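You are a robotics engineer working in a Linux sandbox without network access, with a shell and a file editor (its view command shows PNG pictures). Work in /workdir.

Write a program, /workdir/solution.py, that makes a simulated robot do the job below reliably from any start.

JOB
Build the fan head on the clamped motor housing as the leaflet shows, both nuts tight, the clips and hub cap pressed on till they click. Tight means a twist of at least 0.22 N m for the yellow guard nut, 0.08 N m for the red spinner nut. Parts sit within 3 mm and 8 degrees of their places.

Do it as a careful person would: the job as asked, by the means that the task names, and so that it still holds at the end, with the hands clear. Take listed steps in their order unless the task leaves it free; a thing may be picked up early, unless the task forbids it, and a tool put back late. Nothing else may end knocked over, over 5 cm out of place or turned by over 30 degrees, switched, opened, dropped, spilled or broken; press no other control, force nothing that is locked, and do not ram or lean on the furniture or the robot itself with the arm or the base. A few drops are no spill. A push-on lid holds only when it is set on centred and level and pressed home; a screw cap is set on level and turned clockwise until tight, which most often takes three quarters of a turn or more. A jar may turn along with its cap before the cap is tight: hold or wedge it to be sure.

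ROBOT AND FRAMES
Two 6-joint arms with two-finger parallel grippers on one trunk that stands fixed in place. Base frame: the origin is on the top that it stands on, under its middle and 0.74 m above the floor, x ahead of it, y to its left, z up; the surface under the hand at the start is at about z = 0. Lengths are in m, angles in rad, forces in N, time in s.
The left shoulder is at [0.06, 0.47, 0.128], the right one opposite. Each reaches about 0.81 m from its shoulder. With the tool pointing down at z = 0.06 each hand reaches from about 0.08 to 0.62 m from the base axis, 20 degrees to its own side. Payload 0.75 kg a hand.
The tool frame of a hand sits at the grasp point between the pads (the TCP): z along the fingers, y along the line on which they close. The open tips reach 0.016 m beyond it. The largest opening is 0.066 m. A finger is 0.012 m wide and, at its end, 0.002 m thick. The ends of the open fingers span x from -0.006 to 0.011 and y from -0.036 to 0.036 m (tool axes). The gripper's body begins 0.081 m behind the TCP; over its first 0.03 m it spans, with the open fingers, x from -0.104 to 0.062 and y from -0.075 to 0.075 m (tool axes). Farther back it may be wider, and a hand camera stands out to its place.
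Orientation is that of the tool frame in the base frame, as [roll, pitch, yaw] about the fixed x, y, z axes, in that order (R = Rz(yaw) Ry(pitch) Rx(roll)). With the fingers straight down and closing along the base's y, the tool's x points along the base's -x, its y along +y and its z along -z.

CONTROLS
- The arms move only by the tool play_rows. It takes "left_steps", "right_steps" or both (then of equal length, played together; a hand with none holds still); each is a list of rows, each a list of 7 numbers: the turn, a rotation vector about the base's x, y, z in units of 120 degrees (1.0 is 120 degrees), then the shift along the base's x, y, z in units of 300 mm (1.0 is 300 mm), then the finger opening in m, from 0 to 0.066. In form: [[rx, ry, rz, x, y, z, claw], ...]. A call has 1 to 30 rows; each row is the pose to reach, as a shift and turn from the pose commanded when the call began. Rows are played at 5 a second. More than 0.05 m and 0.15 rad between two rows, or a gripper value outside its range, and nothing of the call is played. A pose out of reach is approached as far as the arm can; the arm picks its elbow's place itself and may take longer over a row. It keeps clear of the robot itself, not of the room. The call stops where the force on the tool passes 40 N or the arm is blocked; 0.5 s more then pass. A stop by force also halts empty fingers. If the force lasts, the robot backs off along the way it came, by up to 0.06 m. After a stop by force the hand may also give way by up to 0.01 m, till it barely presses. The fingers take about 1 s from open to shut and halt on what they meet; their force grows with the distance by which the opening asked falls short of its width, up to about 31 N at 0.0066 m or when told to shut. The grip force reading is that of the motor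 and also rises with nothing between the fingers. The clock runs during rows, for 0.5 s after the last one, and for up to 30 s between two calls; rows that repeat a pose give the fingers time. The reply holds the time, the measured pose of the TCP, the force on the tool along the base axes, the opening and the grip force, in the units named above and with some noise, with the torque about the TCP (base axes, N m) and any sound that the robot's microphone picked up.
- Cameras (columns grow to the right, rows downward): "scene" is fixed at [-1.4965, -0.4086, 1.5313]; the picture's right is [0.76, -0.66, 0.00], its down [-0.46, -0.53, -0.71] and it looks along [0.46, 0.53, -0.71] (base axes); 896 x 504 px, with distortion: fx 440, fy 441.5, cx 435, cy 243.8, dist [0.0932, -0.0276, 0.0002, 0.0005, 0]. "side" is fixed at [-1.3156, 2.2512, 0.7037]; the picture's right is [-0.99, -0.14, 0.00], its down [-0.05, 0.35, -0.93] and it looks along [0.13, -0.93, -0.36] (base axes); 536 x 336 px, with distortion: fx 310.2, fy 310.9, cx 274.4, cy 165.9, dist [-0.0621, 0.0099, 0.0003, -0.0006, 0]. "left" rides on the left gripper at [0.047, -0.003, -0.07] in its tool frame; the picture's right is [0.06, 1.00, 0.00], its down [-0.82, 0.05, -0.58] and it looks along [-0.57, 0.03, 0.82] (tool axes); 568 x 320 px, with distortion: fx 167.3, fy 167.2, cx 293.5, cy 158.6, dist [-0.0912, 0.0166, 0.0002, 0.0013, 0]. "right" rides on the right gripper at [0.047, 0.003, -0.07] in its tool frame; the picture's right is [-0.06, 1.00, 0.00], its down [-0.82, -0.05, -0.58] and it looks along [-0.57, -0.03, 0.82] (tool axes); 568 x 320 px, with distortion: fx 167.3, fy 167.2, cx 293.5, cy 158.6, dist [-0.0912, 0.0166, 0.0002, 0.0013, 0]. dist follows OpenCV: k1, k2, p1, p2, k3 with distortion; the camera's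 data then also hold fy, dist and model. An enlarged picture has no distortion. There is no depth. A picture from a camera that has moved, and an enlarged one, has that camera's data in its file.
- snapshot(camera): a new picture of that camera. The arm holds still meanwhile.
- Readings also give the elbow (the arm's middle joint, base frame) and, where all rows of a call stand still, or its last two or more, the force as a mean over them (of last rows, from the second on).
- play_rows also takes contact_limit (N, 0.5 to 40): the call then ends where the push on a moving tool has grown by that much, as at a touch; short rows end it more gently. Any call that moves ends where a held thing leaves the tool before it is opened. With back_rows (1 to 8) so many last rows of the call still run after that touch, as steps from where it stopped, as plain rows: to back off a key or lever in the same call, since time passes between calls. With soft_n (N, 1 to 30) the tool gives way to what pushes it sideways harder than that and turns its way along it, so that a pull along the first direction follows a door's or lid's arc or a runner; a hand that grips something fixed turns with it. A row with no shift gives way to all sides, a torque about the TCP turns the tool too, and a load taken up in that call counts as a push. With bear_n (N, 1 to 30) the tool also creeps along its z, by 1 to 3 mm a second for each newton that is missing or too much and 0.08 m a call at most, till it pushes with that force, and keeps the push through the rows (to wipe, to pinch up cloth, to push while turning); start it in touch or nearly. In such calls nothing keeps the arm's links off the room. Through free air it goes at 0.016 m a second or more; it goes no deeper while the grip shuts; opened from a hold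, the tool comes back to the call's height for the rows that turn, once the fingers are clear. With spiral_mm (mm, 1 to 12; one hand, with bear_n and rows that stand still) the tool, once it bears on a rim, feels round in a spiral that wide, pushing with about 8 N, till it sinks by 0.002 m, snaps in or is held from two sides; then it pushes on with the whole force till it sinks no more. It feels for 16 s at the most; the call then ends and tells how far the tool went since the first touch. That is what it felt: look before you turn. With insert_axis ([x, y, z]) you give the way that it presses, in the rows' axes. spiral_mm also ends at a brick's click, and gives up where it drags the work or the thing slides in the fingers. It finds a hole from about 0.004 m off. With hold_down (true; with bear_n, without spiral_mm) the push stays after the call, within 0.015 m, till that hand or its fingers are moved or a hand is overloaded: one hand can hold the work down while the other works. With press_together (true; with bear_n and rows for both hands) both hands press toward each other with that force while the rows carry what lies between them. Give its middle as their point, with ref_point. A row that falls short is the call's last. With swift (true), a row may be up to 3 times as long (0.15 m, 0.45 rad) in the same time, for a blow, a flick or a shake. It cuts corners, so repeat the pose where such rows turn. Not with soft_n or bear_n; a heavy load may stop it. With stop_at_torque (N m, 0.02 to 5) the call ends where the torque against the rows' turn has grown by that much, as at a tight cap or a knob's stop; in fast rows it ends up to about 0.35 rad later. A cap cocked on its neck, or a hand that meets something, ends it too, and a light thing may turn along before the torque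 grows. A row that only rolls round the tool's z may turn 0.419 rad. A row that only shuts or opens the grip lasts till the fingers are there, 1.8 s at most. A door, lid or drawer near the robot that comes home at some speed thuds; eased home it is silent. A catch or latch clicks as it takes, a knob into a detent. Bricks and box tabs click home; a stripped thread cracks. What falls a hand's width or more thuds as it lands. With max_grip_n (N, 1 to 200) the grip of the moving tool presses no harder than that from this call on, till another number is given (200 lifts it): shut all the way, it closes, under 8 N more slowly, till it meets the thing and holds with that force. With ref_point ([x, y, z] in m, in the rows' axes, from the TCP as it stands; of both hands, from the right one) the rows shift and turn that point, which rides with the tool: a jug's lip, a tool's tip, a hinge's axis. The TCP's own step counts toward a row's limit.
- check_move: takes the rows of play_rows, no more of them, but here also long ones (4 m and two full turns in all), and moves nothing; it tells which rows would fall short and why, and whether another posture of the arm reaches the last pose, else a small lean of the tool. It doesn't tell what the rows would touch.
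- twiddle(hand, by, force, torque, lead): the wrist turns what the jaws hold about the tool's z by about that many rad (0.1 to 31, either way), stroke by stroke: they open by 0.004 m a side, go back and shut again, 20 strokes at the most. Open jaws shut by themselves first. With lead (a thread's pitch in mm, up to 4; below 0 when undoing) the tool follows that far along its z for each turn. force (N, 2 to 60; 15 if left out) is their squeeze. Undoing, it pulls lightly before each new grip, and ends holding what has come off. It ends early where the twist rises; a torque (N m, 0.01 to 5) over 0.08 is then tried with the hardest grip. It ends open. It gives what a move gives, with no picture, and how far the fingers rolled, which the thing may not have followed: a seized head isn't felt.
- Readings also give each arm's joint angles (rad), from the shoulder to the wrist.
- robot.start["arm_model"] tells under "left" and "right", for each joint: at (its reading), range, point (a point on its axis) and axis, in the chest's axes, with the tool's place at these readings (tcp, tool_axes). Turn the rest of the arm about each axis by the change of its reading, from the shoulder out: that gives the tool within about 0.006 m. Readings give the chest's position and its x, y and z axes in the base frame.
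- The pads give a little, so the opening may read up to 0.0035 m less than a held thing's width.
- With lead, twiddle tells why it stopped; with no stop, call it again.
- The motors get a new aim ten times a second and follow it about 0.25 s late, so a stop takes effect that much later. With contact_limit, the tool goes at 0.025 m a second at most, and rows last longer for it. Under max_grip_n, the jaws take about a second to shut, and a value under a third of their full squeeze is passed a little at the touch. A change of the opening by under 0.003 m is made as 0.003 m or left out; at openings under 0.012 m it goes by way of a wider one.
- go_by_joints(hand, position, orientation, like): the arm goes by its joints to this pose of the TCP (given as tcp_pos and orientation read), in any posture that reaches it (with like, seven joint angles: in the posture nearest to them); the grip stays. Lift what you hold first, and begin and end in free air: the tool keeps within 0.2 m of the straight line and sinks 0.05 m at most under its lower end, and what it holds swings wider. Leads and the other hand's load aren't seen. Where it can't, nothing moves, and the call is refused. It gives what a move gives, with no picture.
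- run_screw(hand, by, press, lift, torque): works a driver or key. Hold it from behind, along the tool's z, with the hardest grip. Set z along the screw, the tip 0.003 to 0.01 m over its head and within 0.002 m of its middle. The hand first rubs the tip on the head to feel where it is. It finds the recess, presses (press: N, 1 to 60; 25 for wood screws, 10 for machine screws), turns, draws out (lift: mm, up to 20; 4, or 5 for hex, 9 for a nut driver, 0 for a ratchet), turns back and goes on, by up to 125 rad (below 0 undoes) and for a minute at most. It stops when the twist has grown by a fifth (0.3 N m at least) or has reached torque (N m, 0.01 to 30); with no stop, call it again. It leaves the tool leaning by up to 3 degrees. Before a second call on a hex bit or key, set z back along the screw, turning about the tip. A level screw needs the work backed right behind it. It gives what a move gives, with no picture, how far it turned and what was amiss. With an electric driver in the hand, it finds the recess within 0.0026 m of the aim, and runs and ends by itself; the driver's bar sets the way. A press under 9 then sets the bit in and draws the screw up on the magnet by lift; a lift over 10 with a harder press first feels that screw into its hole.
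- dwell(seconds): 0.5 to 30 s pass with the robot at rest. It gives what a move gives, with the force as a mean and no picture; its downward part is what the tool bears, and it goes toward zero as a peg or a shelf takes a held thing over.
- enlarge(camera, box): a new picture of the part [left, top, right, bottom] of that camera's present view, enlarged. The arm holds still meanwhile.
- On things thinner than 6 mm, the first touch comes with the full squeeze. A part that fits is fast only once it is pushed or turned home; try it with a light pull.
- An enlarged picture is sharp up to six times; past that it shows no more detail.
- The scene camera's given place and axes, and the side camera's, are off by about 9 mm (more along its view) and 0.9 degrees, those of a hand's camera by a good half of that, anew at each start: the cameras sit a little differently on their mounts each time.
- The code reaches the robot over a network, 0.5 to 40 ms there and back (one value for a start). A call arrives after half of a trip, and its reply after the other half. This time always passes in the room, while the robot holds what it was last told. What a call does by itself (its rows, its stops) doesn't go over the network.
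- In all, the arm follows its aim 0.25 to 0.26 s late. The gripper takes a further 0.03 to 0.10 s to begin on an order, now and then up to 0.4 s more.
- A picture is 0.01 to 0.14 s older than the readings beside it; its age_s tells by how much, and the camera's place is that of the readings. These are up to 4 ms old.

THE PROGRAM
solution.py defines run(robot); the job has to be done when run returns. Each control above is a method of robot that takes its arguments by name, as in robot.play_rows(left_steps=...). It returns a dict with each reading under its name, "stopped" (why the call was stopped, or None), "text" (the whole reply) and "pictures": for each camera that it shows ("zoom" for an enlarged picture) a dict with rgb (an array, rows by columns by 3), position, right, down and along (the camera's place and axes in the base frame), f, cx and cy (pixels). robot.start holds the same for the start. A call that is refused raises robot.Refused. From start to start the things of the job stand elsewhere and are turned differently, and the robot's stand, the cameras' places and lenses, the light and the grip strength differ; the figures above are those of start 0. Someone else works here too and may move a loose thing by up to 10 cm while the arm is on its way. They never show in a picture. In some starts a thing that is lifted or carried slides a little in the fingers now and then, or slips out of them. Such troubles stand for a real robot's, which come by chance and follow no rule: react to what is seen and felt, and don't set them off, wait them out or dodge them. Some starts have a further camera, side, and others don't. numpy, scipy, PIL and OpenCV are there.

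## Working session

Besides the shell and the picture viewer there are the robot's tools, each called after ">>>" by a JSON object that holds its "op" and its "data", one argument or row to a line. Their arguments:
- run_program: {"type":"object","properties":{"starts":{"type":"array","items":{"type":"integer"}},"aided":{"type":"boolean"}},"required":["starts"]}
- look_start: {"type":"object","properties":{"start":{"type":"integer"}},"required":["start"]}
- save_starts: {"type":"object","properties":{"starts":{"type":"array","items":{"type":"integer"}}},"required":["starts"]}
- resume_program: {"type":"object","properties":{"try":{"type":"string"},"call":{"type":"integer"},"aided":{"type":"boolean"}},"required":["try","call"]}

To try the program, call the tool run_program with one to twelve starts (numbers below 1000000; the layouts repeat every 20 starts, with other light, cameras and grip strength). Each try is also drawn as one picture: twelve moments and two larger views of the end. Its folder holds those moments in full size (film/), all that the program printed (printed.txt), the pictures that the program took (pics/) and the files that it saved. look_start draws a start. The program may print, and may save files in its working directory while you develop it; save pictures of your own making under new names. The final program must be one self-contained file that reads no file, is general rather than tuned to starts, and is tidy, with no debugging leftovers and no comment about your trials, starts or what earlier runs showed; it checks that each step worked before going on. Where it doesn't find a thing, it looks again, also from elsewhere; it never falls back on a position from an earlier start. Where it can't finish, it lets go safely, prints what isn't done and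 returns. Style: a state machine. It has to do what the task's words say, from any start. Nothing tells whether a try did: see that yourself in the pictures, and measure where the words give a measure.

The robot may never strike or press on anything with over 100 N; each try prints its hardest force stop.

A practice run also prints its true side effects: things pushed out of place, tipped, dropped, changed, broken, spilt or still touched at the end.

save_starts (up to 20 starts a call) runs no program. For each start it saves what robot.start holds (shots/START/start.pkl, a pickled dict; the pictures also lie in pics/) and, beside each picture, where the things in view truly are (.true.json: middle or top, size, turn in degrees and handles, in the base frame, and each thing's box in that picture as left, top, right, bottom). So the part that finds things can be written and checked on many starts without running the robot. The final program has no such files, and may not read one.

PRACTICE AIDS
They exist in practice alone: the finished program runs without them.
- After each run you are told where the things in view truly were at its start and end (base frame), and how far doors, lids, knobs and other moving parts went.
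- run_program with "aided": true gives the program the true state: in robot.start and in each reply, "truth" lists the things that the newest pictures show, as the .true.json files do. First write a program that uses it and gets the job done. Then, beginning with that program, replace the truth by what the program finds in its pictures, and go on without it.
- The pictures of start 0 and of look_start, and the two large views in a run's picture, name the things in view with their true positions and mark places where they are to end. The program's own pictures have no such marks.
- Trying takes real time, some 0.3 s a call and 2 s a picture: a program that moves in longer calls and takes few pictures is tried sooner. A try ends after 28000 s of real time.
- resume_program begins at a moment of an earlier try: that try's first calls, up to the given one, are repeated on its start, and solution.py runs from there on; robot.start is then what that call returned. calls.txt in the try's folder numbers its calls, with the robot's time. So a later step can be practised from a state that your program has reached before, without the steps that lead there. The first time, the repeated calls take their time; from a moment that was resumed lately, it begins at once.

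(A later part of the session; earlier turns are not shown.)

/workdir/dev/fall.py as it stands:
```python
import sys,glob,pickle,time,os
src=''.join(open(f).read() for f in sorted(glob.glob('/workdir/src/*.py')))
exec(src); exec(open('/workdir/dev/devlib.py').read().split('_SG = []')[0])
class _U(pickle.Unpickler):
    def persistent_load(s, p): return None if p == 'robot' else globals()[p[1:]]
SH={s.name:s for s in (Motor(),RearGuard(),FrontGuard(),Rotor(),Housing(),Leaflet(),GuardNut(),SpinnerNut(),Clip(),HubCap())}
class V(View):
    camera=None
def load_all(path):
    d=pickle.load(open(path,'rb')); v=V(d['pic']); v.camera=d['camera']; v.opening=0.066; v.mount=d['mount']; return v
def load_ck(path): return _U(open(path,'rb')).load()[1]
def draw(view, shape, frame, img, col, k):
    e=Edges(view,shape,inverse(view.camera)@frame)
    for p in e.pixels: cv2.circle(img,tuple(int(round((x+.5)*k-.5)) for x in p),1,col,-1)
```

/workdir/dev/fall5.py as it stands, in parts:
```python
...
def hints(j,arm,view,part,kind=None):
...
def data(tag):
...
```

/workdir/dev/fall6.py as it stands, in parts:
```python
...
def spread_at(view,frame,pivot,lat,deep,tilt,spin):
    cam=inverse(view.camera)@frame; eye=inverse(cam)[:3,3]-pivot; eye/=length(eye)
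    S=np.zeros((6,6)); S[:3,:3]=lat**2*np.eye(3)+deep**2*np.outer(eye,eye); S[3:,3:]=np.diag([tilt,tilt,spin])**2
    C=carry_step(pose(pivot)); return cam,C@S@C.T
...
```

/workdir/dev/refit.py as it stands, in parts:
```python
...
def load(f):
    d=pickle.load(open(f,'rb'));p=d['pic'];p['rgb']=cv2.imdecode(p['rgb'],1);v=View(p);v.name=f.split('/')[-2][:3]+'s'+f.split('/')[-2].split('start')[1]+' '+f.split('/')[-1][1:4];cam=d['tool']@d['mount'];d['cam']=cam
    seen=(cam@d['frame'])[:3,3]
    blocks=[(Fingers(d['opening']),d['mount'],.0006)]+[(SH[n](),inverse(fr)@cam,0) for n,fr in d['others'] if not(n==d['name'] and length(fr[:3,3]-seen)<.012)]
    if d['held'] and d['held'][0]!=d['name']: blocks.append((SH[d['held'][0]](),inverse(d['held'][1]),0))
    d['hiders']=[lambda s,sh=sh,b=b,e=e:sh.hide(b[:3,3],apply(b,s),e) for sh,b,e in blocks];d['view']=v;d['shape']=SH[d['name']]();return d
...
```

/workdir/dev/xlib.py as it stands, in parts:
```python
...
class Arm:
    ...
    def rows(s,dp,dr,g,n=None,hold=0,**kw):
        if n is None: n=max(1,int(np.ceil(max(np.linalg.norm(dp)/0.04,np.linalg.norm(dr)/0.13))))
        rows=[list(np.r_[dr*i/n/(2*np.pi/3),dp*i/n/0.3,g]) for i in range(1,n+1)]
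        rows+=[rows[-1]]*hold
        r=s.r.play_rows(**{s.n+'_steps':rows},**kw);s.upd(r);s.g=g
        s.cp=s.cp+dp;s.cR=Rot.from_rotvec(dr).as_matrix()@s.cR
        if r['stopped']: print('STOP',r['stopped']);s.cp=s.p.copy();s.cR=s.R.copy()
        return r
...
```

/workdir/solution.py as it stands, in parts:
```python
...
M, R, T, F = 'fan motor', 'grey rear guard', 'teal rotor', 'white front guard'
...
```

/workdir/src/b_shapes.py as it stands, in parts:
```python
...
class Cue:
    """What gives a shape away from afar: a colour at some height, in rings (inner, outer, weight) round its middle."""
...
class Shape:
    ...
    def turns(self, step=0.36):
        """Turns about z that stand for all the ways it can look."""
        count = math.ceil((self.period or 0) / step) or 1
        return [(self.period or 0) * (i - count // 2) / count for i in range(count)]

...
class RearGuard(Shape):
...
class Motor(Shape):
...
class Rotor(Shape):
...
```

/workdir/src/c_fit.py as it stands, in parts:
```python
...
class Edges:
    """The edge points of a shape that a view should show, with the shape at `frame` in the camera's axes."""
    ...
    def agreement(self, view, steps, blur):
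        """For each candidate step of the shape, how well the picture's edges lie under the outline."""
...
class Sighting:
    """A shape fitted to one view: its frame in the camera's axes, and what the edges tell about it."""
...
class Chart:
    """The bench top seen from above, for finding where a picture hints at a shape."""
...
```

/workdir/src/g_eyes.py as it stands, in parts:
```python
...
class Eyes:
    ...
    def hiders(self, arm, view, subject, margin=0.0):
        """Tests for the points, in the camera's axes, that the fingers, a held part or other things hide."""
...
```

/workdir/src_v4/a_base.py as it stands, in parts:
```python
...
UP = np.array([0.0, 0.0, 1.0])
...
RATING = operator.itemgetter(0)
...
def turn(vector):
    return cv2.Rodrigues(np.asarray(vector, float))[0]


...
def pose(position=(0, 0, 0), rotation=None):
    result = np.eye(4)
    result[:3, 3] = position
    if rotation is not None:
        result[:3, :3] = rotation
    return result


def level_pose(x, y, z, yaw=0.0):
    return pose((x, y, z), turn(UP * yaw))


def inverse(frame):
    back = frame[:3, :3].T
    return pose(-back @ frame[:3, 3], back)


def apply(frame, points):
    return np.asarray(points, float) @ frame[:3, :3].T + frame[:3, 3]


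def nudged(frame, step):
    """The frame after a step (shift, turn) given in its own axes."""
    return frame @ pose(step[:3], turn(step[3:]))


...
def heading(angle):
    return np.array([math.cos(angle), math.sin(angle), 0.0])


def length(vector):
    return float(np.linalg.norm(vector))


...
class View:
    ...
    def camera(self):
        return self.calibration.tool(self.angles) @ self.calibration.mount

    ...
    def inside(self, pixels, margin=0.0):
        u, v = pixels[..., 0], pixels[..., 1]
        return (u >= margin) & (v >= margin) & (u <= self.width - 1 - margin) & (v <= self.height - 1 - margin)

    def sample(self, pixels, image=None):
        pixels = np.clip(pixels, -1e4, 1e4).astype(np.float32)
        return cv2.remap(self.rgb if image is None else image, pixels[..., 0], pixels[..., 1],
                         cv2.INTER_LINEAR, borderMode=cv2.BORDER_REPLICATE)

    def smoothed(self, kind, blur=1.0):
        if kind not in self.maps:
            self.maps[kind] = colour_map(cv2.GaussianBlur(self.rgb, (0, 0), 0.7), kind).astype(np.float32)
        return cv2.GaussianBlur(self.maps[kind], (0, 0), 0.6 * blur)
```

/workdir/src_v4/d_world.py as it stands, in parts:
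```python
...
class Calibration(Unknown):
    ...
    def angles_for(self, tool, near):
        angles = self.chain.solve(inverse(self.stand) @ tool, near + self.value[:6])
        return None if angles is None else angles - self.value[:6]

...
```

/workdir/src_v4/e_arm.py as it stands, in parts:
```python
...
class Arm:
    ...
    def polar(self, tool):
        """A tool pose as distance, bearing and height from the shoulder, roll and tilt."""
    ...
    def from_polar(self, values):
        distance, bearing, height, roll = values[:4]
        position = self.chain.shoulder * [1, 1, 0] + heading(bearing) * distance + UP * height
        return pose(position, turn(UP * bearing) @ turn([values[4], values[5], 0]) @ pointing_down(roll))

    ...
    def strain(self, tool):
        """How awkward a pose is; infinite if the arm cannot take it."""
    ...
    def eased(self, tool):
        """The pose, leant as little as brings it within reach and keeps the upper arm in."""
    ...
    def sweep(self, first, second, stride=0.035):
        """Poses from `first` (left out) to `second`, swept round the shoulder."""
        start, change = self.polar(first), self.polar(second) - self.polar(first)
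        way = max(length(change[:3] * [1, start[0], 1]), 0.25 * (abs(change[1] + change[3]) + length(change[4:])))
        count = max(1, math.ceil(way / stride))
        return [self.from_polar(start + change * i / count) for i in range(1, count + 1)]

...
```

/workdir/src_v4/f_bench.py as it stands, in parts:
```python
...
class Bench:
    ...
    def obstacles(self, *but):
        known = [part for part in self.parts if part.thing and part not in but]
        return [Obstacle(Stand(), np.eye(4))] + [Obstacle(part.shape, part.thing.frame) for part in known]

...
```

```bash
cd /workdir; cat > dev/fall7.py <<'E'
exec(open('/workdir/dev/fall6.py').read().split("if __name__")[0])
def spiral(shape,count,most):
    for i in range(count):
        tilt=most*math.sqrt(i/count); way=2.4*i
        yield turn(heading(way)*tilt)@turn(UP*(shape.period or 0)*(0.755*i%1))
def rate(view,shape,hint,hiders,count=300,most=0.8,stride=0.003,n=10,blur=1.3):
    cam=view.camera; ray=(hint-cam[:3,3])/length(hint-cam[:3,3]); cue=shape.fallen_cue
    across=np.linalg.svd(ray[None])[2][1:]
    shifts=np.array([x*stride*across[0]+y*stride*across[1]+z*ray for x in range(-n,n+1) for y in range(-n,n+1) if x*x+y*y<=n*n+1 for z in (-0.016,-0.008,0,0.008,0.016)])
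    rated=[]
    for a in spiral(shape,count,most):
        frame=pose(hint,a)@pose(-UP*cue.height)
        e=Edges(view,shape,inverse(cam)@frame,hiders)
        if len(e)>0.4*e.drawn and apply(frame,e.points)[:,2].min()>-0.015:
            steps=np.c_[shifts@a,0*shifts]; sc=e.agreement(view,steps,blur)
            rated.append((sc.max(),nudged(frame,steps[sc.argmax()])))
    return sorted(rated,key=RATING,reverse=True)
if __name__=='__main__':
  TR=pickle.load(open('/workdir/dev/fall_true.pkl','rb'))
  for tag in sys.argv[1:]:
    j,part,truth,avs=data(tag); shape=part.shape; true=max(TR[tag],key=RATING)[1]; mid=apply(true,UP*shape.fallen_cue.height)
    for arm,v in avs:
        hid=j.eyes.hiders(arm,v,part); t=time.time()
        hs=hints(j,arm,v,part); k=int(np.argmin([length(h-mid) for _,h in hs])); h=hs[k][1]
        r=rate(v,shape,h,hid); ss=[]
        for sc,f in r[:10]:
            for sp in shape.turns():
                cam,S=spread_at(v,f@level_pose(0,0,0,sp),UP*0.0,0.002,0.005,0.05,0.1); ss.append(Sighting(v,shape,cam,S,hid))
        s=max(ss,key=lambda s:s.share*s.count) if ss else None
        print(tag,'hint',k,'off %.0f'%(1e3*length(h-mid)),'%.0fs'%(time.time()-t),' '.join('%.2f(%.0f,%.2f)'%(sc,1e3*length(f[:3,3]-true[:3,3]),length(f[:3,2]-true[:3,2])) for sc,f in r[:5]),s and '-> share %.2f %d/%d off %.0f'%(s.share,s.count,s.drawn,1e3*length((v.camera@s.frame-true)[:3,3])),flush=True)
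E
python3 dev/fall7.py f40 f42 f43 & python3 dev/fall7.py f47 f142 > /tmp/o2; wait; cat /tmp/o2
```

```text
Traceback (most recent call last):
Traceback (most recent call last):
  File "/workdir/dev/fall7.py", line 1, in <module>
    exec(open('/workdir/dev/fall6.py').read().split("if __name__")[0])
    ~~~~^^^^^^^^^^^^^^^^^^^^^^^^^^^^^^^^^^^^^^^^^^^^^^^^^^^^^^^^^^^^^^
  File "<string>", line 1
    exec(open('/workdir/dev/fall5.py').read().split("
                                                    ^
SyntaxError: unterminated string literal (detected at line 1)
  File "/workdir/dev/fall7.py", line 1, in <module>
    exec(open('/workdir/dev/fall6.py').read().split("if __name__")[0])
    ~~~~^^^^^^^^^^^^^^^^^^^^^^^^^^^^^^^^^^^^^^^^^^^^^^^^^^^^^^^^^^^^^^
  File "<string>", line 1
    exec(open('/workdir/dev/fall5.py').read().split("
                                                    ^
SyntaxError: unterminated string literal (detected at line 1)
```

```bash
cd /workdir; sed -i '1s/.*/exec(open("\/workdir\/dev\/fall5.py").read().split("\\nif __name__")[0])/' dev/fall6.py; sed -i '1s/.*/exec(open("\/workdir\/dev\/fall6.py").read().split("\\nif __name__")[0])/' dev/fall7.py
export OMP_NUM_THREADS=1 OPENBLAS_NUM_THREADS=1; python3 dev/fall7.py f40 f42 f43 & python3 dev/fall7.py f47 f142 > /tmp/o2; wait; cat /tmp/o2
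```

```text
f40 hint 0 off 22 6s 0.47(9,0.13) 0.44(33,0.44) 0.43(32,1.18) 0.42(3,1.11) 0.38(33,1.01) -> share 0.79 65/148 off 10
f40 hint 1 off 20 7s 0.53(14,0.23) 0.50(8,0.13) 0.42(17,0.08) 0.36(12,0.13) 0.35(7,0.15) -> share 0.81 61/126 off 2
f40 hint 3 off 30 6s 0.29(5,0.13) 0.28(35,0.22) 0.27(35,0.21) 0.26(41,0.31) 0.26(34,0.16) -> share 0.62 70/121 off 2
f42 hint 1 off 23 7s 0.43(28,0.35) 0.35(37,1.04) 0.35(4,0.20) 0.35(21,1.13) 0.34(20,0.50) -> share 0.50 65/152 off 3
f42 hint 1 off 23 8s 0.34(17,0.32) 0.33(26,0.20) 0.31(7,0.13) 0.29(3,0.06) 0.28(34,0.65) -> share 0.86 108/129 off 2
f42 hint 6 off 19 8s 0.35(10,0.05) 0.33(12,0.20) 0.30(9,0.06) 0.26(20,0.13) 0.26(10,0.17) -> share 0.84 107/128 off 2
f43 hint 8 off 113 4s 0.35(123,1.25) 0.32(90,1.29) 0.32(105,0.62) 0.32(107,0.70) 0.30(123,0.51) -> share 0.51 53/150 off 117
f43 hint 1 off 36 6s 0.38(25,0.96) 0.37(33,1.25) 0.36(22,0.82) 0.35(30,1.12) 0.35(51,0.55) -> share 0.46 51/148 off 37
f43 hint 3 off 32 6s 0.36(6,0.08) 0.33(7,0.15) 0.32(20,0.24) 0.32(11,0.11) 0.31(7,0.38) -> share 0.67 60/120 off 6
f47 hint 8 off 28 6s 0.44(21,0.18) 0.44(22,0.30) 0.37(18,0.15) 0.36(11,0.83) 0.35(19,0.10) -> share 0.85 82/124 off 2
f47 hint 7 off 38 5s 0.35(33,1.00) 0.32(46,0.63) 0.30(43,0.81) 0.30(46,0.92) 0.29(44,0.49) -> share 0.51 43/99 off 16
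f47 hint 3 off 21 5s 0.59(23,0.30) 0.49(17,0.70) 0.46(12,1.19) 0.45(12,0.66) 0.45(5,0.18) -> share 0.94 85/138 off 0
f142 hint 1 off 8 6s 0.42(21,0.60) 0.41(17,0.70) 0.38(14,0.31) 0.37(26,0.38) 0.37(21,0.38) -> share 0.51 57/141 off 22
f142 hint 0 off 5 6s 0.45(2,0.26) 0.42(4,0.24) 0.33(24,0.34) 0.33(28,0.45) 0.32(30,0.13) -> share 0.57 56/138 off 4
f142 hint 0 off 5 5s 0.53(9,0.21) 0.45(8,0.00) 0.43(16,0.63) 0.40(9,0.77) 0.39(33,0.51) -> share 0.92 93/148 off 0
```

```bash
cd /workdir; cat > dev/fall8.py <<'E'
exec(open("/workdir/dev/fall7.py").read().split("\nif __name__")[0])
def hints3(j,avs,part,cue,heights=np.arange(0.015,0.17,0.0125),floor=0.0):
    others=j.bench.obstacles(part); vol=[]
    for h in heights:
        sc=np.array([Chart(v,cue,h,j.eyes.hiders(arm,v,part,0.004)).score for arm,v in avs])
        vol.append(np.maximum(sc,floor).mean(0))
    vol=np.array(vol)*(np.hypot(Chart.X-part.last_seen[0],Chart.Y-part.last_seen[1])<0.3)
    out=[]
    for _ in range(6):
        k,a,b=np.unravel_index(vol.argmax(),vol.shape); p=np.array([Chart.X[a,b],Chart.Y[a,b],heights[k]]); out.append((vol.max(),p))
        vol[:,np.hypot(Chart.X-p[0],Chart.Y-p[1])<0.04]=0
    return out
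CUES={'f':[Cue('pale',0.043,(0,0.022,1),(0.035,0.07,-0.8)),Cue('pale',0.043,(0,0.02,1),(0.035,0.06,-0.3),(0.11,0.125,-0.4)),Cue('white',0.043,(0,0.02,1),(0.035,0.06,-1))],
 'r':[RearGuard.cue],'t':[Rotor.cue],'m':[Motor.fallen_cue]}
if __name__=='__main__':
  TR=pickle.load(open('/workdir/dev/fall_true.pkl','rb'))
  for tag in sys.argv[1:]:
    j,part,truth,avs=data(tag); shape=part.shape; true=max(TR[tag],key=RATING)[1]
    for cue in CUES[tag[0]]:
        mid=apply(true,UP*cue.height); t=time.time()
        print(tag,' '.join('%.2f(%.0f,%.0f)'%(s,1e3*length((h-mid)[:2]),1e3*(h-mid)[2]) for s,h in hints3(j,avs,part,cue)),'%.0fs'%(time.time()-t),flush=True)
E
export OMP_NUM_THREADS=1 OPENBLAS_NUM_THREADS=1; python3 dev/fall8.py f40 f42 f43 r44 r45 & python3 dev/fall8.py f47 f142 r48 r27 t24 m26 > /tmp/o2; wait; cat /tmp/o2
```

```text
f40 0.60(246,-6) 0.55(352,-68) 0.52(285,-68) 0.52(193,-6) 0.51(43,69) 0.48(41,7) 7s
f40 0.71(29,44) 0.68(39,32) 0.66(244,-6) 0.64(63,69) 0.63(53,7) 0.61(283,-68) 7s
f40 3.04(315,-6) 2.94(297,-68) 2.86(275,-81) 2.38(278,-81) 2.05(152,57) 1.74(272,-56) 7s
f42 0.64(304,-63) 0.55(41,-1) 0.53(20,62) 0.49(76,-76) 0.49(221,-1) 0.48(269,-63) 7s
f42 0.73(20,62) 0.71(30,12) 0.66(47,-1) 0.63(28,-26) 0.62(66,-63) 0.59(41,-63) 8s
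f42 3.16(264,-51) 3.07(326,-26) 2.94(266,-76) 2.86(245,-38) 2.69(380,74) 1.80(227,-26) 7s
f43 0.75(325,-76) 0.58(242,-26) 0.54(195,-13) 0.54(289,-51) 0.50(33,37) 0.48(206,-1) 7s
f43 0.76(325,-76) 0.66(234,-13) 0.62(286,-51) 0.61(192,-13) 0.58(47,24) 0.57(206,-1) 8s
f43 3.03(314,-13) 2.89(286,-76) 2.62(41,62) 2.59(136,24) 2.49(112,62) 2.48(121,-88) 8s
r44 0.52(347,13) 0.46(9,13) 0.44(63,101) 0.38(326,101) 0.38(308,38) 0.38(97,76) 9s
r45 0.76(302,14) 0.60(16,26) 0.46(262,39) 0.40(284,64) 0.38(375,126) 0.38(73,51) 9s
f47 0.55(394,-69) 0.52(88,56) 0.51(228,6) 0.49(109,6) 0.48(91,18) 0.46(193,56) 7s
f47 0.66(90,68) 0.65(68,56) 0.61(248,-19) 0.61(53,-7) 0.61(109,18) 0.57(72,6) 7s
f47 3.00(412,-44) 2.60(60,18) 2.57(350,-69) 2.49(194,31) 2.36(137,68) 2.30(213,6) 7s
f142 0.58(65,-16) 0.54(105,-66) 0.53(24,21) 0.52(145,-116) 0.46(17,-29) 0.45(259,-129) 5s
f142 0.75(11,-16) 0.64(94,-54) 0.61(65,-29) 0.58(149,-129) 0.58(32,-41) 0.47(118,-79) 6s
f142 3.02(47,-79) 3.00(275,-54) 2.94(235,-129) 2.93(84,-129) 2.71(78,21) 2.55(96,21) 5s
r48 0.71(226,26) 0.53(419,101) 0.49(403,26) 0.47(193,51) 0.47(392,76) 0.44(231,39) 7s
r27 0.51(314,69) 0.44(376,19) 0.42(151,19) 0.41(8,-18) 0.37(121,57) 0.36(339,44) 7s
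t24 0.93(5,-7) 0.65(35,30) 0.59(39,43) 0.56(44,-57) 0.45(88,-82) 0.43(119,-82) 7s
m26 0.64(405,3) 0.64(329,3) 0.63(281,53) 0.58(296,15) 0.58(289,15) 0.58(288,65) 7s
```

```bash
cd /workdir; cat > dev/fall9.py <<'E'
exec(open("/workdir/dev/fall7.py").read().split("\nif __name__")[0])
BL,EPS,PW=float(os.environ.get('BL',1.5)),float(os.environ.get('EPS',0.04)),int(os.environ.get('PW',5))
def flow(view,kind):
    if ('flow',kind) not in view.maps:
        im=view.smoothed(kind if kind!='any' else 'bright',BL); g=np.dstack([cv2.Sobel(im,-1,*d,scale=1/8) for d in ((1,0),(0,1))])
        view.maps['flow',kind]=g/np.sqrt((g**2).sum(-1,keepdims=True)+(EPS/2)**2)
    return view.maps['flow',kind]
def alignment(self,view,steps,blur):
    total=np.zeros(len(steps))
    for kind in set(self.kinds):
        mine=self.kinds==kind
        spots=self.pixels[mine].astype(np.float32)+(steps.astype(np.float32)@self.motion[mine].reshape(-1,6).T.astype(np.float32)).reshape(len(steps),-1,2)
        g=view.sample(spots,flow(view,kind)); c=g[...,0]*self.normals[mine,0].astype(np.float32)+g[...,1]*self.normals[mine,1].astype(np.float32)
        c=np.abs(c) if kind=='any' else np.maximum(c,0)
        total+=(c**PW*view.inside(spots)).sum(1)
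    return total/len(self)
_ag=Edges.agreement
if __name__=='__main__':
  TR=pickle.load(open('/workdir/dev/fall_true.pkl','rb'))
  for tag in sys.argv[1:]:
    j,part,truth,avs=data(tag); shape=part.shape; true=max(TR[tag],key=RATING)[1]; mid=apply(true,UP*shape.fallen_cue.height)
    for arm,v in avs:
        hid=j.eyes.hiders(arm,v,part); t=time.time()
        hs=hints(j,arm,v,part); k=int(np.argmin([length(h-mid) for _,h in hs])); h=hs[k][1]
        Edges.agreement=alignment
        r=rate(v,shape,h,hid); ss=[]
        Edges.agreement=_ag
        for sc,f in r[:10]:
            for sp in shape.turns():
                cam,S=spread_at(v,f@level_pose(0,0,0,sp),UP*0.0,0.002,0.005,0.05,0.1); ss.append(Sighting(v,shape,cam,S,hid))
        s=max(ss,key=lambda s:s.share*s.count) if ss else None
        print(tag,'hint',k,'off %.0f'%(1e3*length(h-mid)),'%.0fs'%(time.time()-t),' '.join('%.2f(%.0f,%.2f)'%(sc,1e3*length(f[:3,3]-true[:3,3]),length(f[:3,2]-true[:3,2])) for sc,f in r[:5]),s and '-> share %.2f %d/%d off %.0f'%(s.share,s.count,s.drawn,1e3*length((v.camera@s.frame-true)[:3,3])),flush=True)
E
export OMP_NUM_THREADS=1 OPENBLAS_NUM_THREADS=1; python3 dev/fall9.py f40 f42 f43 & python3 dev/fall9.py f47 f142 > /tmp/o2; wait; cat /tmp/o2
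```

```text
f40 hint 0 off 22 6s 0.26(8,1.08) 0.26(11,0.95) 0.26(11,1.03) 0.26(7,1.02) 0.25(17,0.89) -> share 0.68 48/143 off 21
f40 hint 1 off 20 6s 0.27(23,0.21) 0.26(40,0.29) 0.25(37,0.23) 0.25(16,0.10) 0.25(34,0.08) -> share 0.48 40/120 off 23
f40 hint 3 off 30 5s 0.27(29,0.16) 0.27(29,0.13) 0.23(32,0.21) 0.23(30,0.14) 0.21(31,0.21) -> share 0.54 62/122 off 19
f42 hint 1 off 23 6s 0.31(7,0.87) 0.29(10,0.82) 0.27(6,0.68) 0.27(6,0.91) 0.27(24,0.95) -> share 0.50 55/150 off 10
f42 hint 1 off 23 7s 0.21(7,0.13) 0.19(8,0.20) 0.18(15,0.18) 0.18(43,0.54) 0.18(14,0.41) -> share 0.87 109/129 off 2
f42 hint 6 off 19 6s 0.23(16,0.19) 0.23(20,0.33) 0.22(13,0.13) 0.21(32,1.15) 0.21(39,0.32) -> share 0.81 106/131 off 1
f43 hint 8 off 113 4s 0.25(102,1.29) 0.22(110,0.74) 0.21(96,0.71) 0.21(92,0.70) 0.20(108,0.75) -> share 0.57 44/121 off 119
f43 hint 1 off 36 6s 0.26(36,0.58) 0.26(33,0.55) 0.25(30,0.68) 0.25(54,0.96) 0.24(53,1.05) -> share 0.53 39/121 off 49
f43 hint 3 off 32 6s 0.25(29,0.13) 0.23(19,0.38) 0.23(37,0.15) 0.23(44,0.29) 0.21(44,0.20) -> share 0.54 56/133 off 18
f47 hint 8 off 28 6s 0.28(49,0.94) 0.28(22,0.79) 0.27(44,0.92) 0.27(46,0.56) 0.27(27,0.77) -> share 0.45 37/120 off 26
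f47 hint 7 off 38 5s 0.31(25,0.15) 0.28(32,0.23) 0.26(55,0.63) 0.24(30,0.29) 0.24(41,0.43) -> share 0.53 47/103 off 12
f47 hint 3 off 21 6s 0.30(11,1.06) 0.29(13,1.14) 0.28(21,1.13) 0.27(14,1.20) 0.27(35,1.03) -> share 0.68 48/142 off 37
f142 hint 1 off 8 6s 0.31(17,0.61) 0.29(27,0.70) 0.28(10,0.76) 0.28(10,0.11) 0.28(18,0.55) -> share 0.92 95/145 off 0
f142 hint 0 off 5 6s 0.32(5,0.08) 0.31(29,0.54) 0.29(6,0.70) 0.28(14,0.00) 0.27(9,0.36) -> share 0.87 92/146 off 1
f142 hint 0 off 5 6s 0.32(28,0.65) 0.31(9,0.59) 0.31(54,0.77) 0.30(19,0.44) 0.30(18,0.67) -> share 0.60 66/160 off 6
```

```bash
cd /workdir; cat > dev/fall10.py <<'E'
exec(open("/workdir/dev/fall7.py").read().split("\nif __name__")[0])
def merit(s): return s.share*s.count/max(s.drawn,1)*(s.share)
def hunt(view,shape,hint,hid,rng,first=60,rounds=6,keep=6,kids=7):
    piv=UP*shape.fallen_cue.height
    def fit(frame,k):
        cam,S=spread_at(view,frame,piv,0.05*shape.size*k,0.08*shape.size*k,0.1*k,0.2*k); return Sighting(view,shape,cam,S,hid)
    pool=[fit(pose(hint+rng.normal(size=3)*0.1*shape.size,a)@pose(-piv),1) for a in spiral(shape,first,0.75)]
    hist=[]
    for r in range(rounds):
        pool=sorted(pool,key=merit,reverse=True)[:keep]; hist.append(pool[0].share)
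        for s in pool[:]:
            for _ in range(kids):
                f=nudged(view.camera@s.frame,rng.normal(size=6)*np.array([0.004,0.004,0.008,0.1,0.1,0.5]))
                pool.append(fit(f,0.6))
    return max(pool,key=merit),hist
if __name__=='__main__':
  TR=pickle.load(open('/workdir/dev/fall_true.pkl','rb'))
  for tag in sys.argv[1:]:
    j,part,truth,avs=data(tag); shape=part.shape; true=max(TR[tag],key=RATING)[1]; mid=apply(true,UP*shape.fallen_cue.height)
    for arm,v in avs:
        hid=j.eyes.hiders(arm,v,part); t=time.time()
        hs=hints(j,arm,v,part); k=int(np.argmin([length(h-mid) for _,h in hs])); h=hs[k][1]
        s,hist=hunt(v,shape,h,hid,np.random.default_rng(0))
        f=v.camera@s.frame
        print(tag,'hint',k,'off %.0f'%(1e3*length(h-mid)),'%.0fs'%(time.time()-t),np.round(hist,2),'-> share %.2f %d/%d off %.0f %.2f'%(s.share,s.count,s.drawn,1e3*length((f-true)[:3,3]),length((f-true)[:3,2])),flush=True)
E
export OMP_NUM_THREADS=1 OPENBLAS_NUM_THREADS=1; python3 dev/fall10.py f40 f42 f43 & python3 dev/fall10.py f47 f142 > /tmp/o2; wait; cat /tmp/o2
```

```text
f40 hint 0 off 22 19s [0.8 0.9 0.9 0.9 0.9 0.9] -> share 0.90 78/136 off 1 0.02
f40 hint 1 off 20 20s [0.8 0.8 0.8 0.8 0.8 0.8] -> share 0.84 64/127 off 3 0.02
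f40 hint 3 off 30 20s [0.6 0.7 0.7 0.8 0.8 0.8] -> share 0.75 81/116 off 3 0.01
f42 hint 1 off 23 20s [0.9 0.9 0.9 0.9 0.9 0.9] -> share 0.95 121/147 off 0 0.01
f42 hint 1 off 23 19s [0.9 0.9 0.9 0.9 0.9 0.9] -> share 0.89 111/129 off 2 0.00
f42 hint 6 off 19 19s [0.8 0.8 0.8 0.8 0.8 0.8] -> share 0.84 107/128 off 1 0.01
f43 hint 8 off 113 18s [0.5 0.7 0.7 0.7 0.7 0.7] -> share 0.70 60/105 off 119 0.92
f43 hint 1 off 36 19s [0.4 0.7 0.7 0.7 0.7 0.7] -> share 0.74 70/128 off 6 0.08
f43 hint 3 off 32 18s [0.5 0.6 0.6 0.7 0.7 0.7] -> share 0.69 60/119 off 7 0.10
f47 hint 8 off 28 19s [0.6 0.6 0.6 0.6 0.6 0.6] -> share 0.60 51/115 off 50 0.62
f47 hint 7 off 38 20s [0.6 0.6 0.6 0.7 0.7 0.7] -> share 0.66 57/102 off 2 0.03
f47 hint 3 off 21 20s [0.7 0.9 1.  1.  1.  1. ] -> share 0.96 86/137 off 0 0.00
f142 hint 1 off 8 20s [0.6 0.9 0.9 0.9 0.9 0.9] -> share 0.92 95/145 off 0 0.00
f142 hint 0 off 5 20s [0.6 0.6 0.8 0.9 0.9 0.9] -> share 0.87 92/145 off 1 0.00
f142 hint 0 off 5 20s [0.9 0.9 0.9 0.9 0.9 0.9] -> share 0.93 94/148 off 0 0.00
```

```bash
cd /workdir; cat > /tmp/l.py <<'E'
exec(open("/workdir/dev/fall5.py").read().split("\nif __name__")[0])
j,part,truth,avs=data('m26')
a=j.bench.arms[0]; print(a.chain.limits, a.chain.shoulder)
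rng=np.random.default_rng(0); rows=[]
for i in range(1500):
    t=a.from_polar([rng.uniform(0.2,0.6),rng.uniform(-1.5,0.3),rng.uniform(0.0,0.2),rng.uniform(-2.7,2.7),*(heading(rng.uniform(0,6.3))[:2]*rng.uniform(0,1.0))])
    s=a.strain(t)
    if s==math.inf: continue
    q=a.angles.copy(); ok=True
    for u in a.sweep(a.tool,t,0.05):
        q=a.calibration.angles_for(a.eased(u) if u is not t else u,q)
        if q is None: ok=False;break
    if ok: q=a.calibration.angles_for(t,q); ok=q is not None
    if not ok: rows.append((s,*[9]*6,*a.polar(t))); continue
    rows.append((s,*q,*a.polar(t)))
r=np.array(rows); q=r[:,1:7]; lim=a.chain.limits
print(len(r),'fail',(q[:,0]==9).sum())
good=q[:,0]!=9; tilt=np.hypot(r[:,11],r[:,12])
for lo,hi in ((0,.3),(.3,.65),(.65,1)):
    m=good&(tilt>=lo)&(tilt<hi); print(lo,m.sum(),'below',(q[m]<lim[:,0]+.04).sum(0),'above',(q[m]>lim[:,1]-.04).sum(0))
E
python3 /tmp/l.py; cat dev/devlib.py | head -120; cat dev/x4.py
```

```text
[[-3.1  3.1]
 [-1.8  1.2]
 [ 0.   3.1]
 [-3.1  3.1]
 [-1.8  2.2]
 [-3.1  3.1]] [0.1 0.5 0.1]
1120 fail 0
0 355 below [0 0 0 0 0 0] above [0 0 0 0 0 0]
0.3 396 below [0 0 0 0 0 4] above [0 0 0 0 0 2]
0.65 369 below [ 0  0  0  0  0 10] above [ 0  0  0  0 10 15]

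# ================= development helpers (not in the final program)
import pickle, os, sys, time, traceback, io
np.set_printoptions(precision=1, suppress=True, linewidth=200)
def log(*a):
    with open('log.txt', 'a') as f: print('[%d %.0f]' % (ROBOT.n, ROBOT.t), *a, file=f)
class Proxy:
    def __init__(s, robot): s.r = robot; s.n = 0; s.t = 0; s.start = robot.start; s.Refused = robot.Refused; s.last = robot.start
    def __getattr__(s, name):
        f = getattr(s.r, name)
        def call(**k):
            s.n += 1; r = f(**k); s.t = r.get('time', s.t)
            if name == 'play_rows': s.last = r
            if r.get('stopped') or r.get('heard') or any('out of reach' in k for k in r): log('REPLY', name, r.get('stopped'), r.get('heard'), [k for k in r if 'out of reach' in k])
            return r
        return call
def overlay(sg):
    v = sg.view; a = np.ascontiguousarray(v.rgb.clip(0, 255).astype(np.uint8)[:, :, ::-1])
    if hasattr(sg, 'edges'):
        for p, g in zip(v.project(apply(sg.frame, sg.edges.points)), sg.good):
            cv2.circle(a, tuple(int(round(x * 16)) for x in p), 16, (0, 255, 0) if g else (255, 0, 255), -1, cv2.LINE_AA, 4)
    a = np.ascontiguousarray(a[::-1, ::-1]); cv2.putText(a, '%.2f %d/%d' % (sg.share, sg.count, sg.drawn), (3, 310), 0, 0.6, (0, 255, 255), 1)
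    return a
def rawpic(view): return dict(rgb=view.rgb.astype(np.uint8), f=view.focal[0], fy=view.focal[1], cx=view.centre[0], cy=view.centre[1], dist=view.dist)
_SG = []
_init = Sighting.__init__
def _logged(s, view, shape, guess, spread, hiders=()):
    _init(s, view, shape, guess, spread, hiders); s.guess, s.spread = guess, spread; _SG.append(s)
Sighting.__init__ = _logged
def _flush(eyes, arm, what):
    if not _SG: log(what, 'nothing to see'); return
    s = max(_SG, key=lambda s: s.share * s.count); view = s.view; tag = '%03d_%s' % (ROBOT.n, s.shape.name.split()[-1] + s.shape.name[0])
    cv2.imwrite('s' + tag + '.jpg', overlay(s))
    pic = rawpic(view); pic['rgb'] = cv2.imencode('.png', pic['rgb'])[1]
    pickle.dump(dict(pic=pic, guesses=[(x.guess, x.spread) for x in _SG], frame=s.frame, name=s.shape.name, opening=view.opening, mount=view.calibration.mount, tool=view.calibration.tool(view.angles),
                     others=[(p.shape.name, p.thing.frame) for p in eyes.bench.parts if p.thing], held=arm.held and (arm.held.shape.name, arm.held.in_camera)), open('s' + tag + '.pkl', 'wb'))
    log(what, s.shape.name, ' '.join('%.2f' % x.share for x in _SG[:8]), 'n %d/%d' % (s.count, s.drawn), 'moved', step_between(s.guess, s.frame) * 1e3); _SG.clear()
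_sight = Eyes.sight
def _lsight(s, arm, part, guesses):
    r = _sight(s, arm, part, guesses); _flush(s, arm, sys._getframe(1).f_code.co_name); return r
Eyes.sight = _lsight
_laf = Eyes.sight_fingers
def _llaf(s, arm):
    r = _laf(s, arm); _flush(s, arm, 'fingers'); return r
Eyes.sight_fingers = _llaf
_chart = Chart.__init__
def _lchart(s, view, cue, height, hiders):
    _chart(s, view, cue, height, hiders)
    if not hasattr(view, 'saved'):
        view.saved = 1; cv2.imwrite('p%03d_all.jpg' % ROBOT.n, view.rgb[::-1, ::-1, ::-1].astype(np.uint8))
        pickle.dump(dict(pic=rawpic(view), camera=view.camera, mount=view.calibration.mount), open('p%03d_all.pkl' % ROBOT.n, 'wb'))
Chart.__init__ = _lchart
def shot(arm, tag, box=None):
    v = arm.picture(box); cv2.imwrite('p%03d_%s.jpg' % (ROBOT.n, tag), v.rgb[::-1, ::-1, ::-1].astype(np.uint8)); return v
class _P(pickle.Pickler):
    def persistent_id(s, o):
        if o is ROBOT: return 'robot'
        if isinstance(o, type) and globals().get(o.__name__) is o: return 'c' + o.__name__
class _U(pickle.Unpickler):
    def persistent_load(s, p): return ROBOT if p == 'robot' else globals()[p[1:]]
def checkpoint(obj, tag):
    with open('ck_%s.pkl' % tag, 'wb') as f: _P(f).dump((ROBOT.n, obj))
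def restore(path):
    ROBOT.n, obj = _U(open(path, 'rb')).load(); return obj
def run(robot):
    global ROBOT
    ROBOT = Proxy(robot); t = time.process_time()
    try: main(ROBOT)
    except Exception: log(traceback.format_exc()); print('EXC', traceback.format_exc()[-300:])
    log('cpu', time.process_time() - t)
_track = Arm.track
def _ltrack(s, path, opening=None, free=True, start=None):
    q0, give, c0 = s.angles.copy(), s.give.copy(), s.commanded.copy(); t0 = ROBOT.t
    r = _track(s, path, opening, free, start)
    with open('track.pkl', 'ab') as f: pickle.dump(dict(n=ROBOT.n, side=s.side, q0=q0, path=np.array(path), give=give, q=s.angles.copy(), free=free, done=r, t=(t0, ROBOT.t), held=s.held and s.held.shape.name), f)
    return r
Arm.track = _ltrack

def _force(a): return np.array(ROBOT.last[a.side + '_contact_force'])
STATE = ['']
def _wrap_arm(name, show):
    f = getattr(Arm, name)
    def g(a, *args, **k):
        r = f(a, *args, **k); show(a, r, *args, **k); return r
    setattr(Arm, name, g)
def _h(): return 'h %.1f' % (JOB.height * 1e3) if JOB.move and JOB.arm.held and STATE[0] in ('insert', 'set_down', 'press', 'screw') else ''
_wrap_arm('glide', lambda a, r, goal, *x, **k: log('  glide', _h(), 'miss', (a.tool[:3, 3] - goal[:3, 3]) * 1e3, step_between(goal, a.tool)[3:] * 1e3, 'F', _force(a), 'w %.1f' % (a.width * 1e3)))
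_wrap_arm('trim', lambda a, r, goal, point, *x, **k: log('  trim', _h(), 'miss', (apply(a.tool, point) - apply(goal, point)) * 1e3, step_between(goal, a.tool)[3:] * 1e3, 'F', _force(a)))
_wrap_arm('push', lambda a, r, f, *x: log('  push', f, _h(), 'F', _force(a), 'at', a.tool[:3, 3] * 1e3, a.heard[-8:], 'w %.1f' % (a.width * 1e3)))
_wrap_arm('roll', lambda a, r, *x, **k: log('  roll', r, _h(), 'q %.2f' % a.angles[5], 'T', a.wrench[5], 'F', _force(a), 'w %.1f' % (a.width * 1e3)))
_wrap_arm('wind', lambda a, r, *x, **k: log('  wind', 'q %.3f' % a.angles[5], 'T', a.wrench[5]))
_wrap_arm('set_fingers', lambda a, r, o: log('  fingers %.1f' % (a.width * 1e3)))
def _wrap_state(name):
    f = getattr(Job, name)
    def g(j):
        STATE[0] = name
        if name in ('choose', 'insert', 'screw', 'press'): checkpoint(j, '%03d_%s' % (ROBOT.n, name))
        log('STATE', name, j.move and j.part.shape.name if name != 'choose' else '')
        try: r = f(j)
        except Trouble as e: log('TROUBLE', name, e); raise
        if name == "choose" and r in (j.approach, j.measure):
            m = j.move; log('MOVE', m.part.shape.name, m.arm.side, 'effort %.1f' % m.effort, 'from', m.part.thing.position * 1e3, 'to', 'seat' if m.station.seat else m.station.frame[:2, 3] * 1e3, 'lean %.2f' % math.asin(m.grip[2, 0]), '' if m.source else 'TAMP')
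        if name in ('grasp', 'lift', 'carry') and j.arm.held: t = j.arm.held.in_tool; log('  held', t[:3, 3] * 1e3, t[:3, 2] * 1e3)
        if name == 'verify' and j.move.station.seat: log('HOME', j.part.shape.name, (j.part.thing.position - (j.part.base.seat @ j.part.place)[:3, 3]) * 1e3, j.part.thing.frame[:2, 2] * 1e3)
        return r
    g.__name__ = name; setattr(Job, name, g)
for _n in 'survey choose measure approach grasp lift carry set_down insert press tamp screw release verify recover finish'.split(): _wrap_state(_n)
def main(robot):
    global JOB
    if RESUME:
        JOB = restore(RESUME); [a.__dict__.setdefault('aimed', a.angles) for a in JOB.bench.arms]; name = RESUME[:-4].split('_')[-1]; JOB.survey = getattr(JOB, name); JOB.run()
    else:
        JOB = Job(robot); JOB.run()
```

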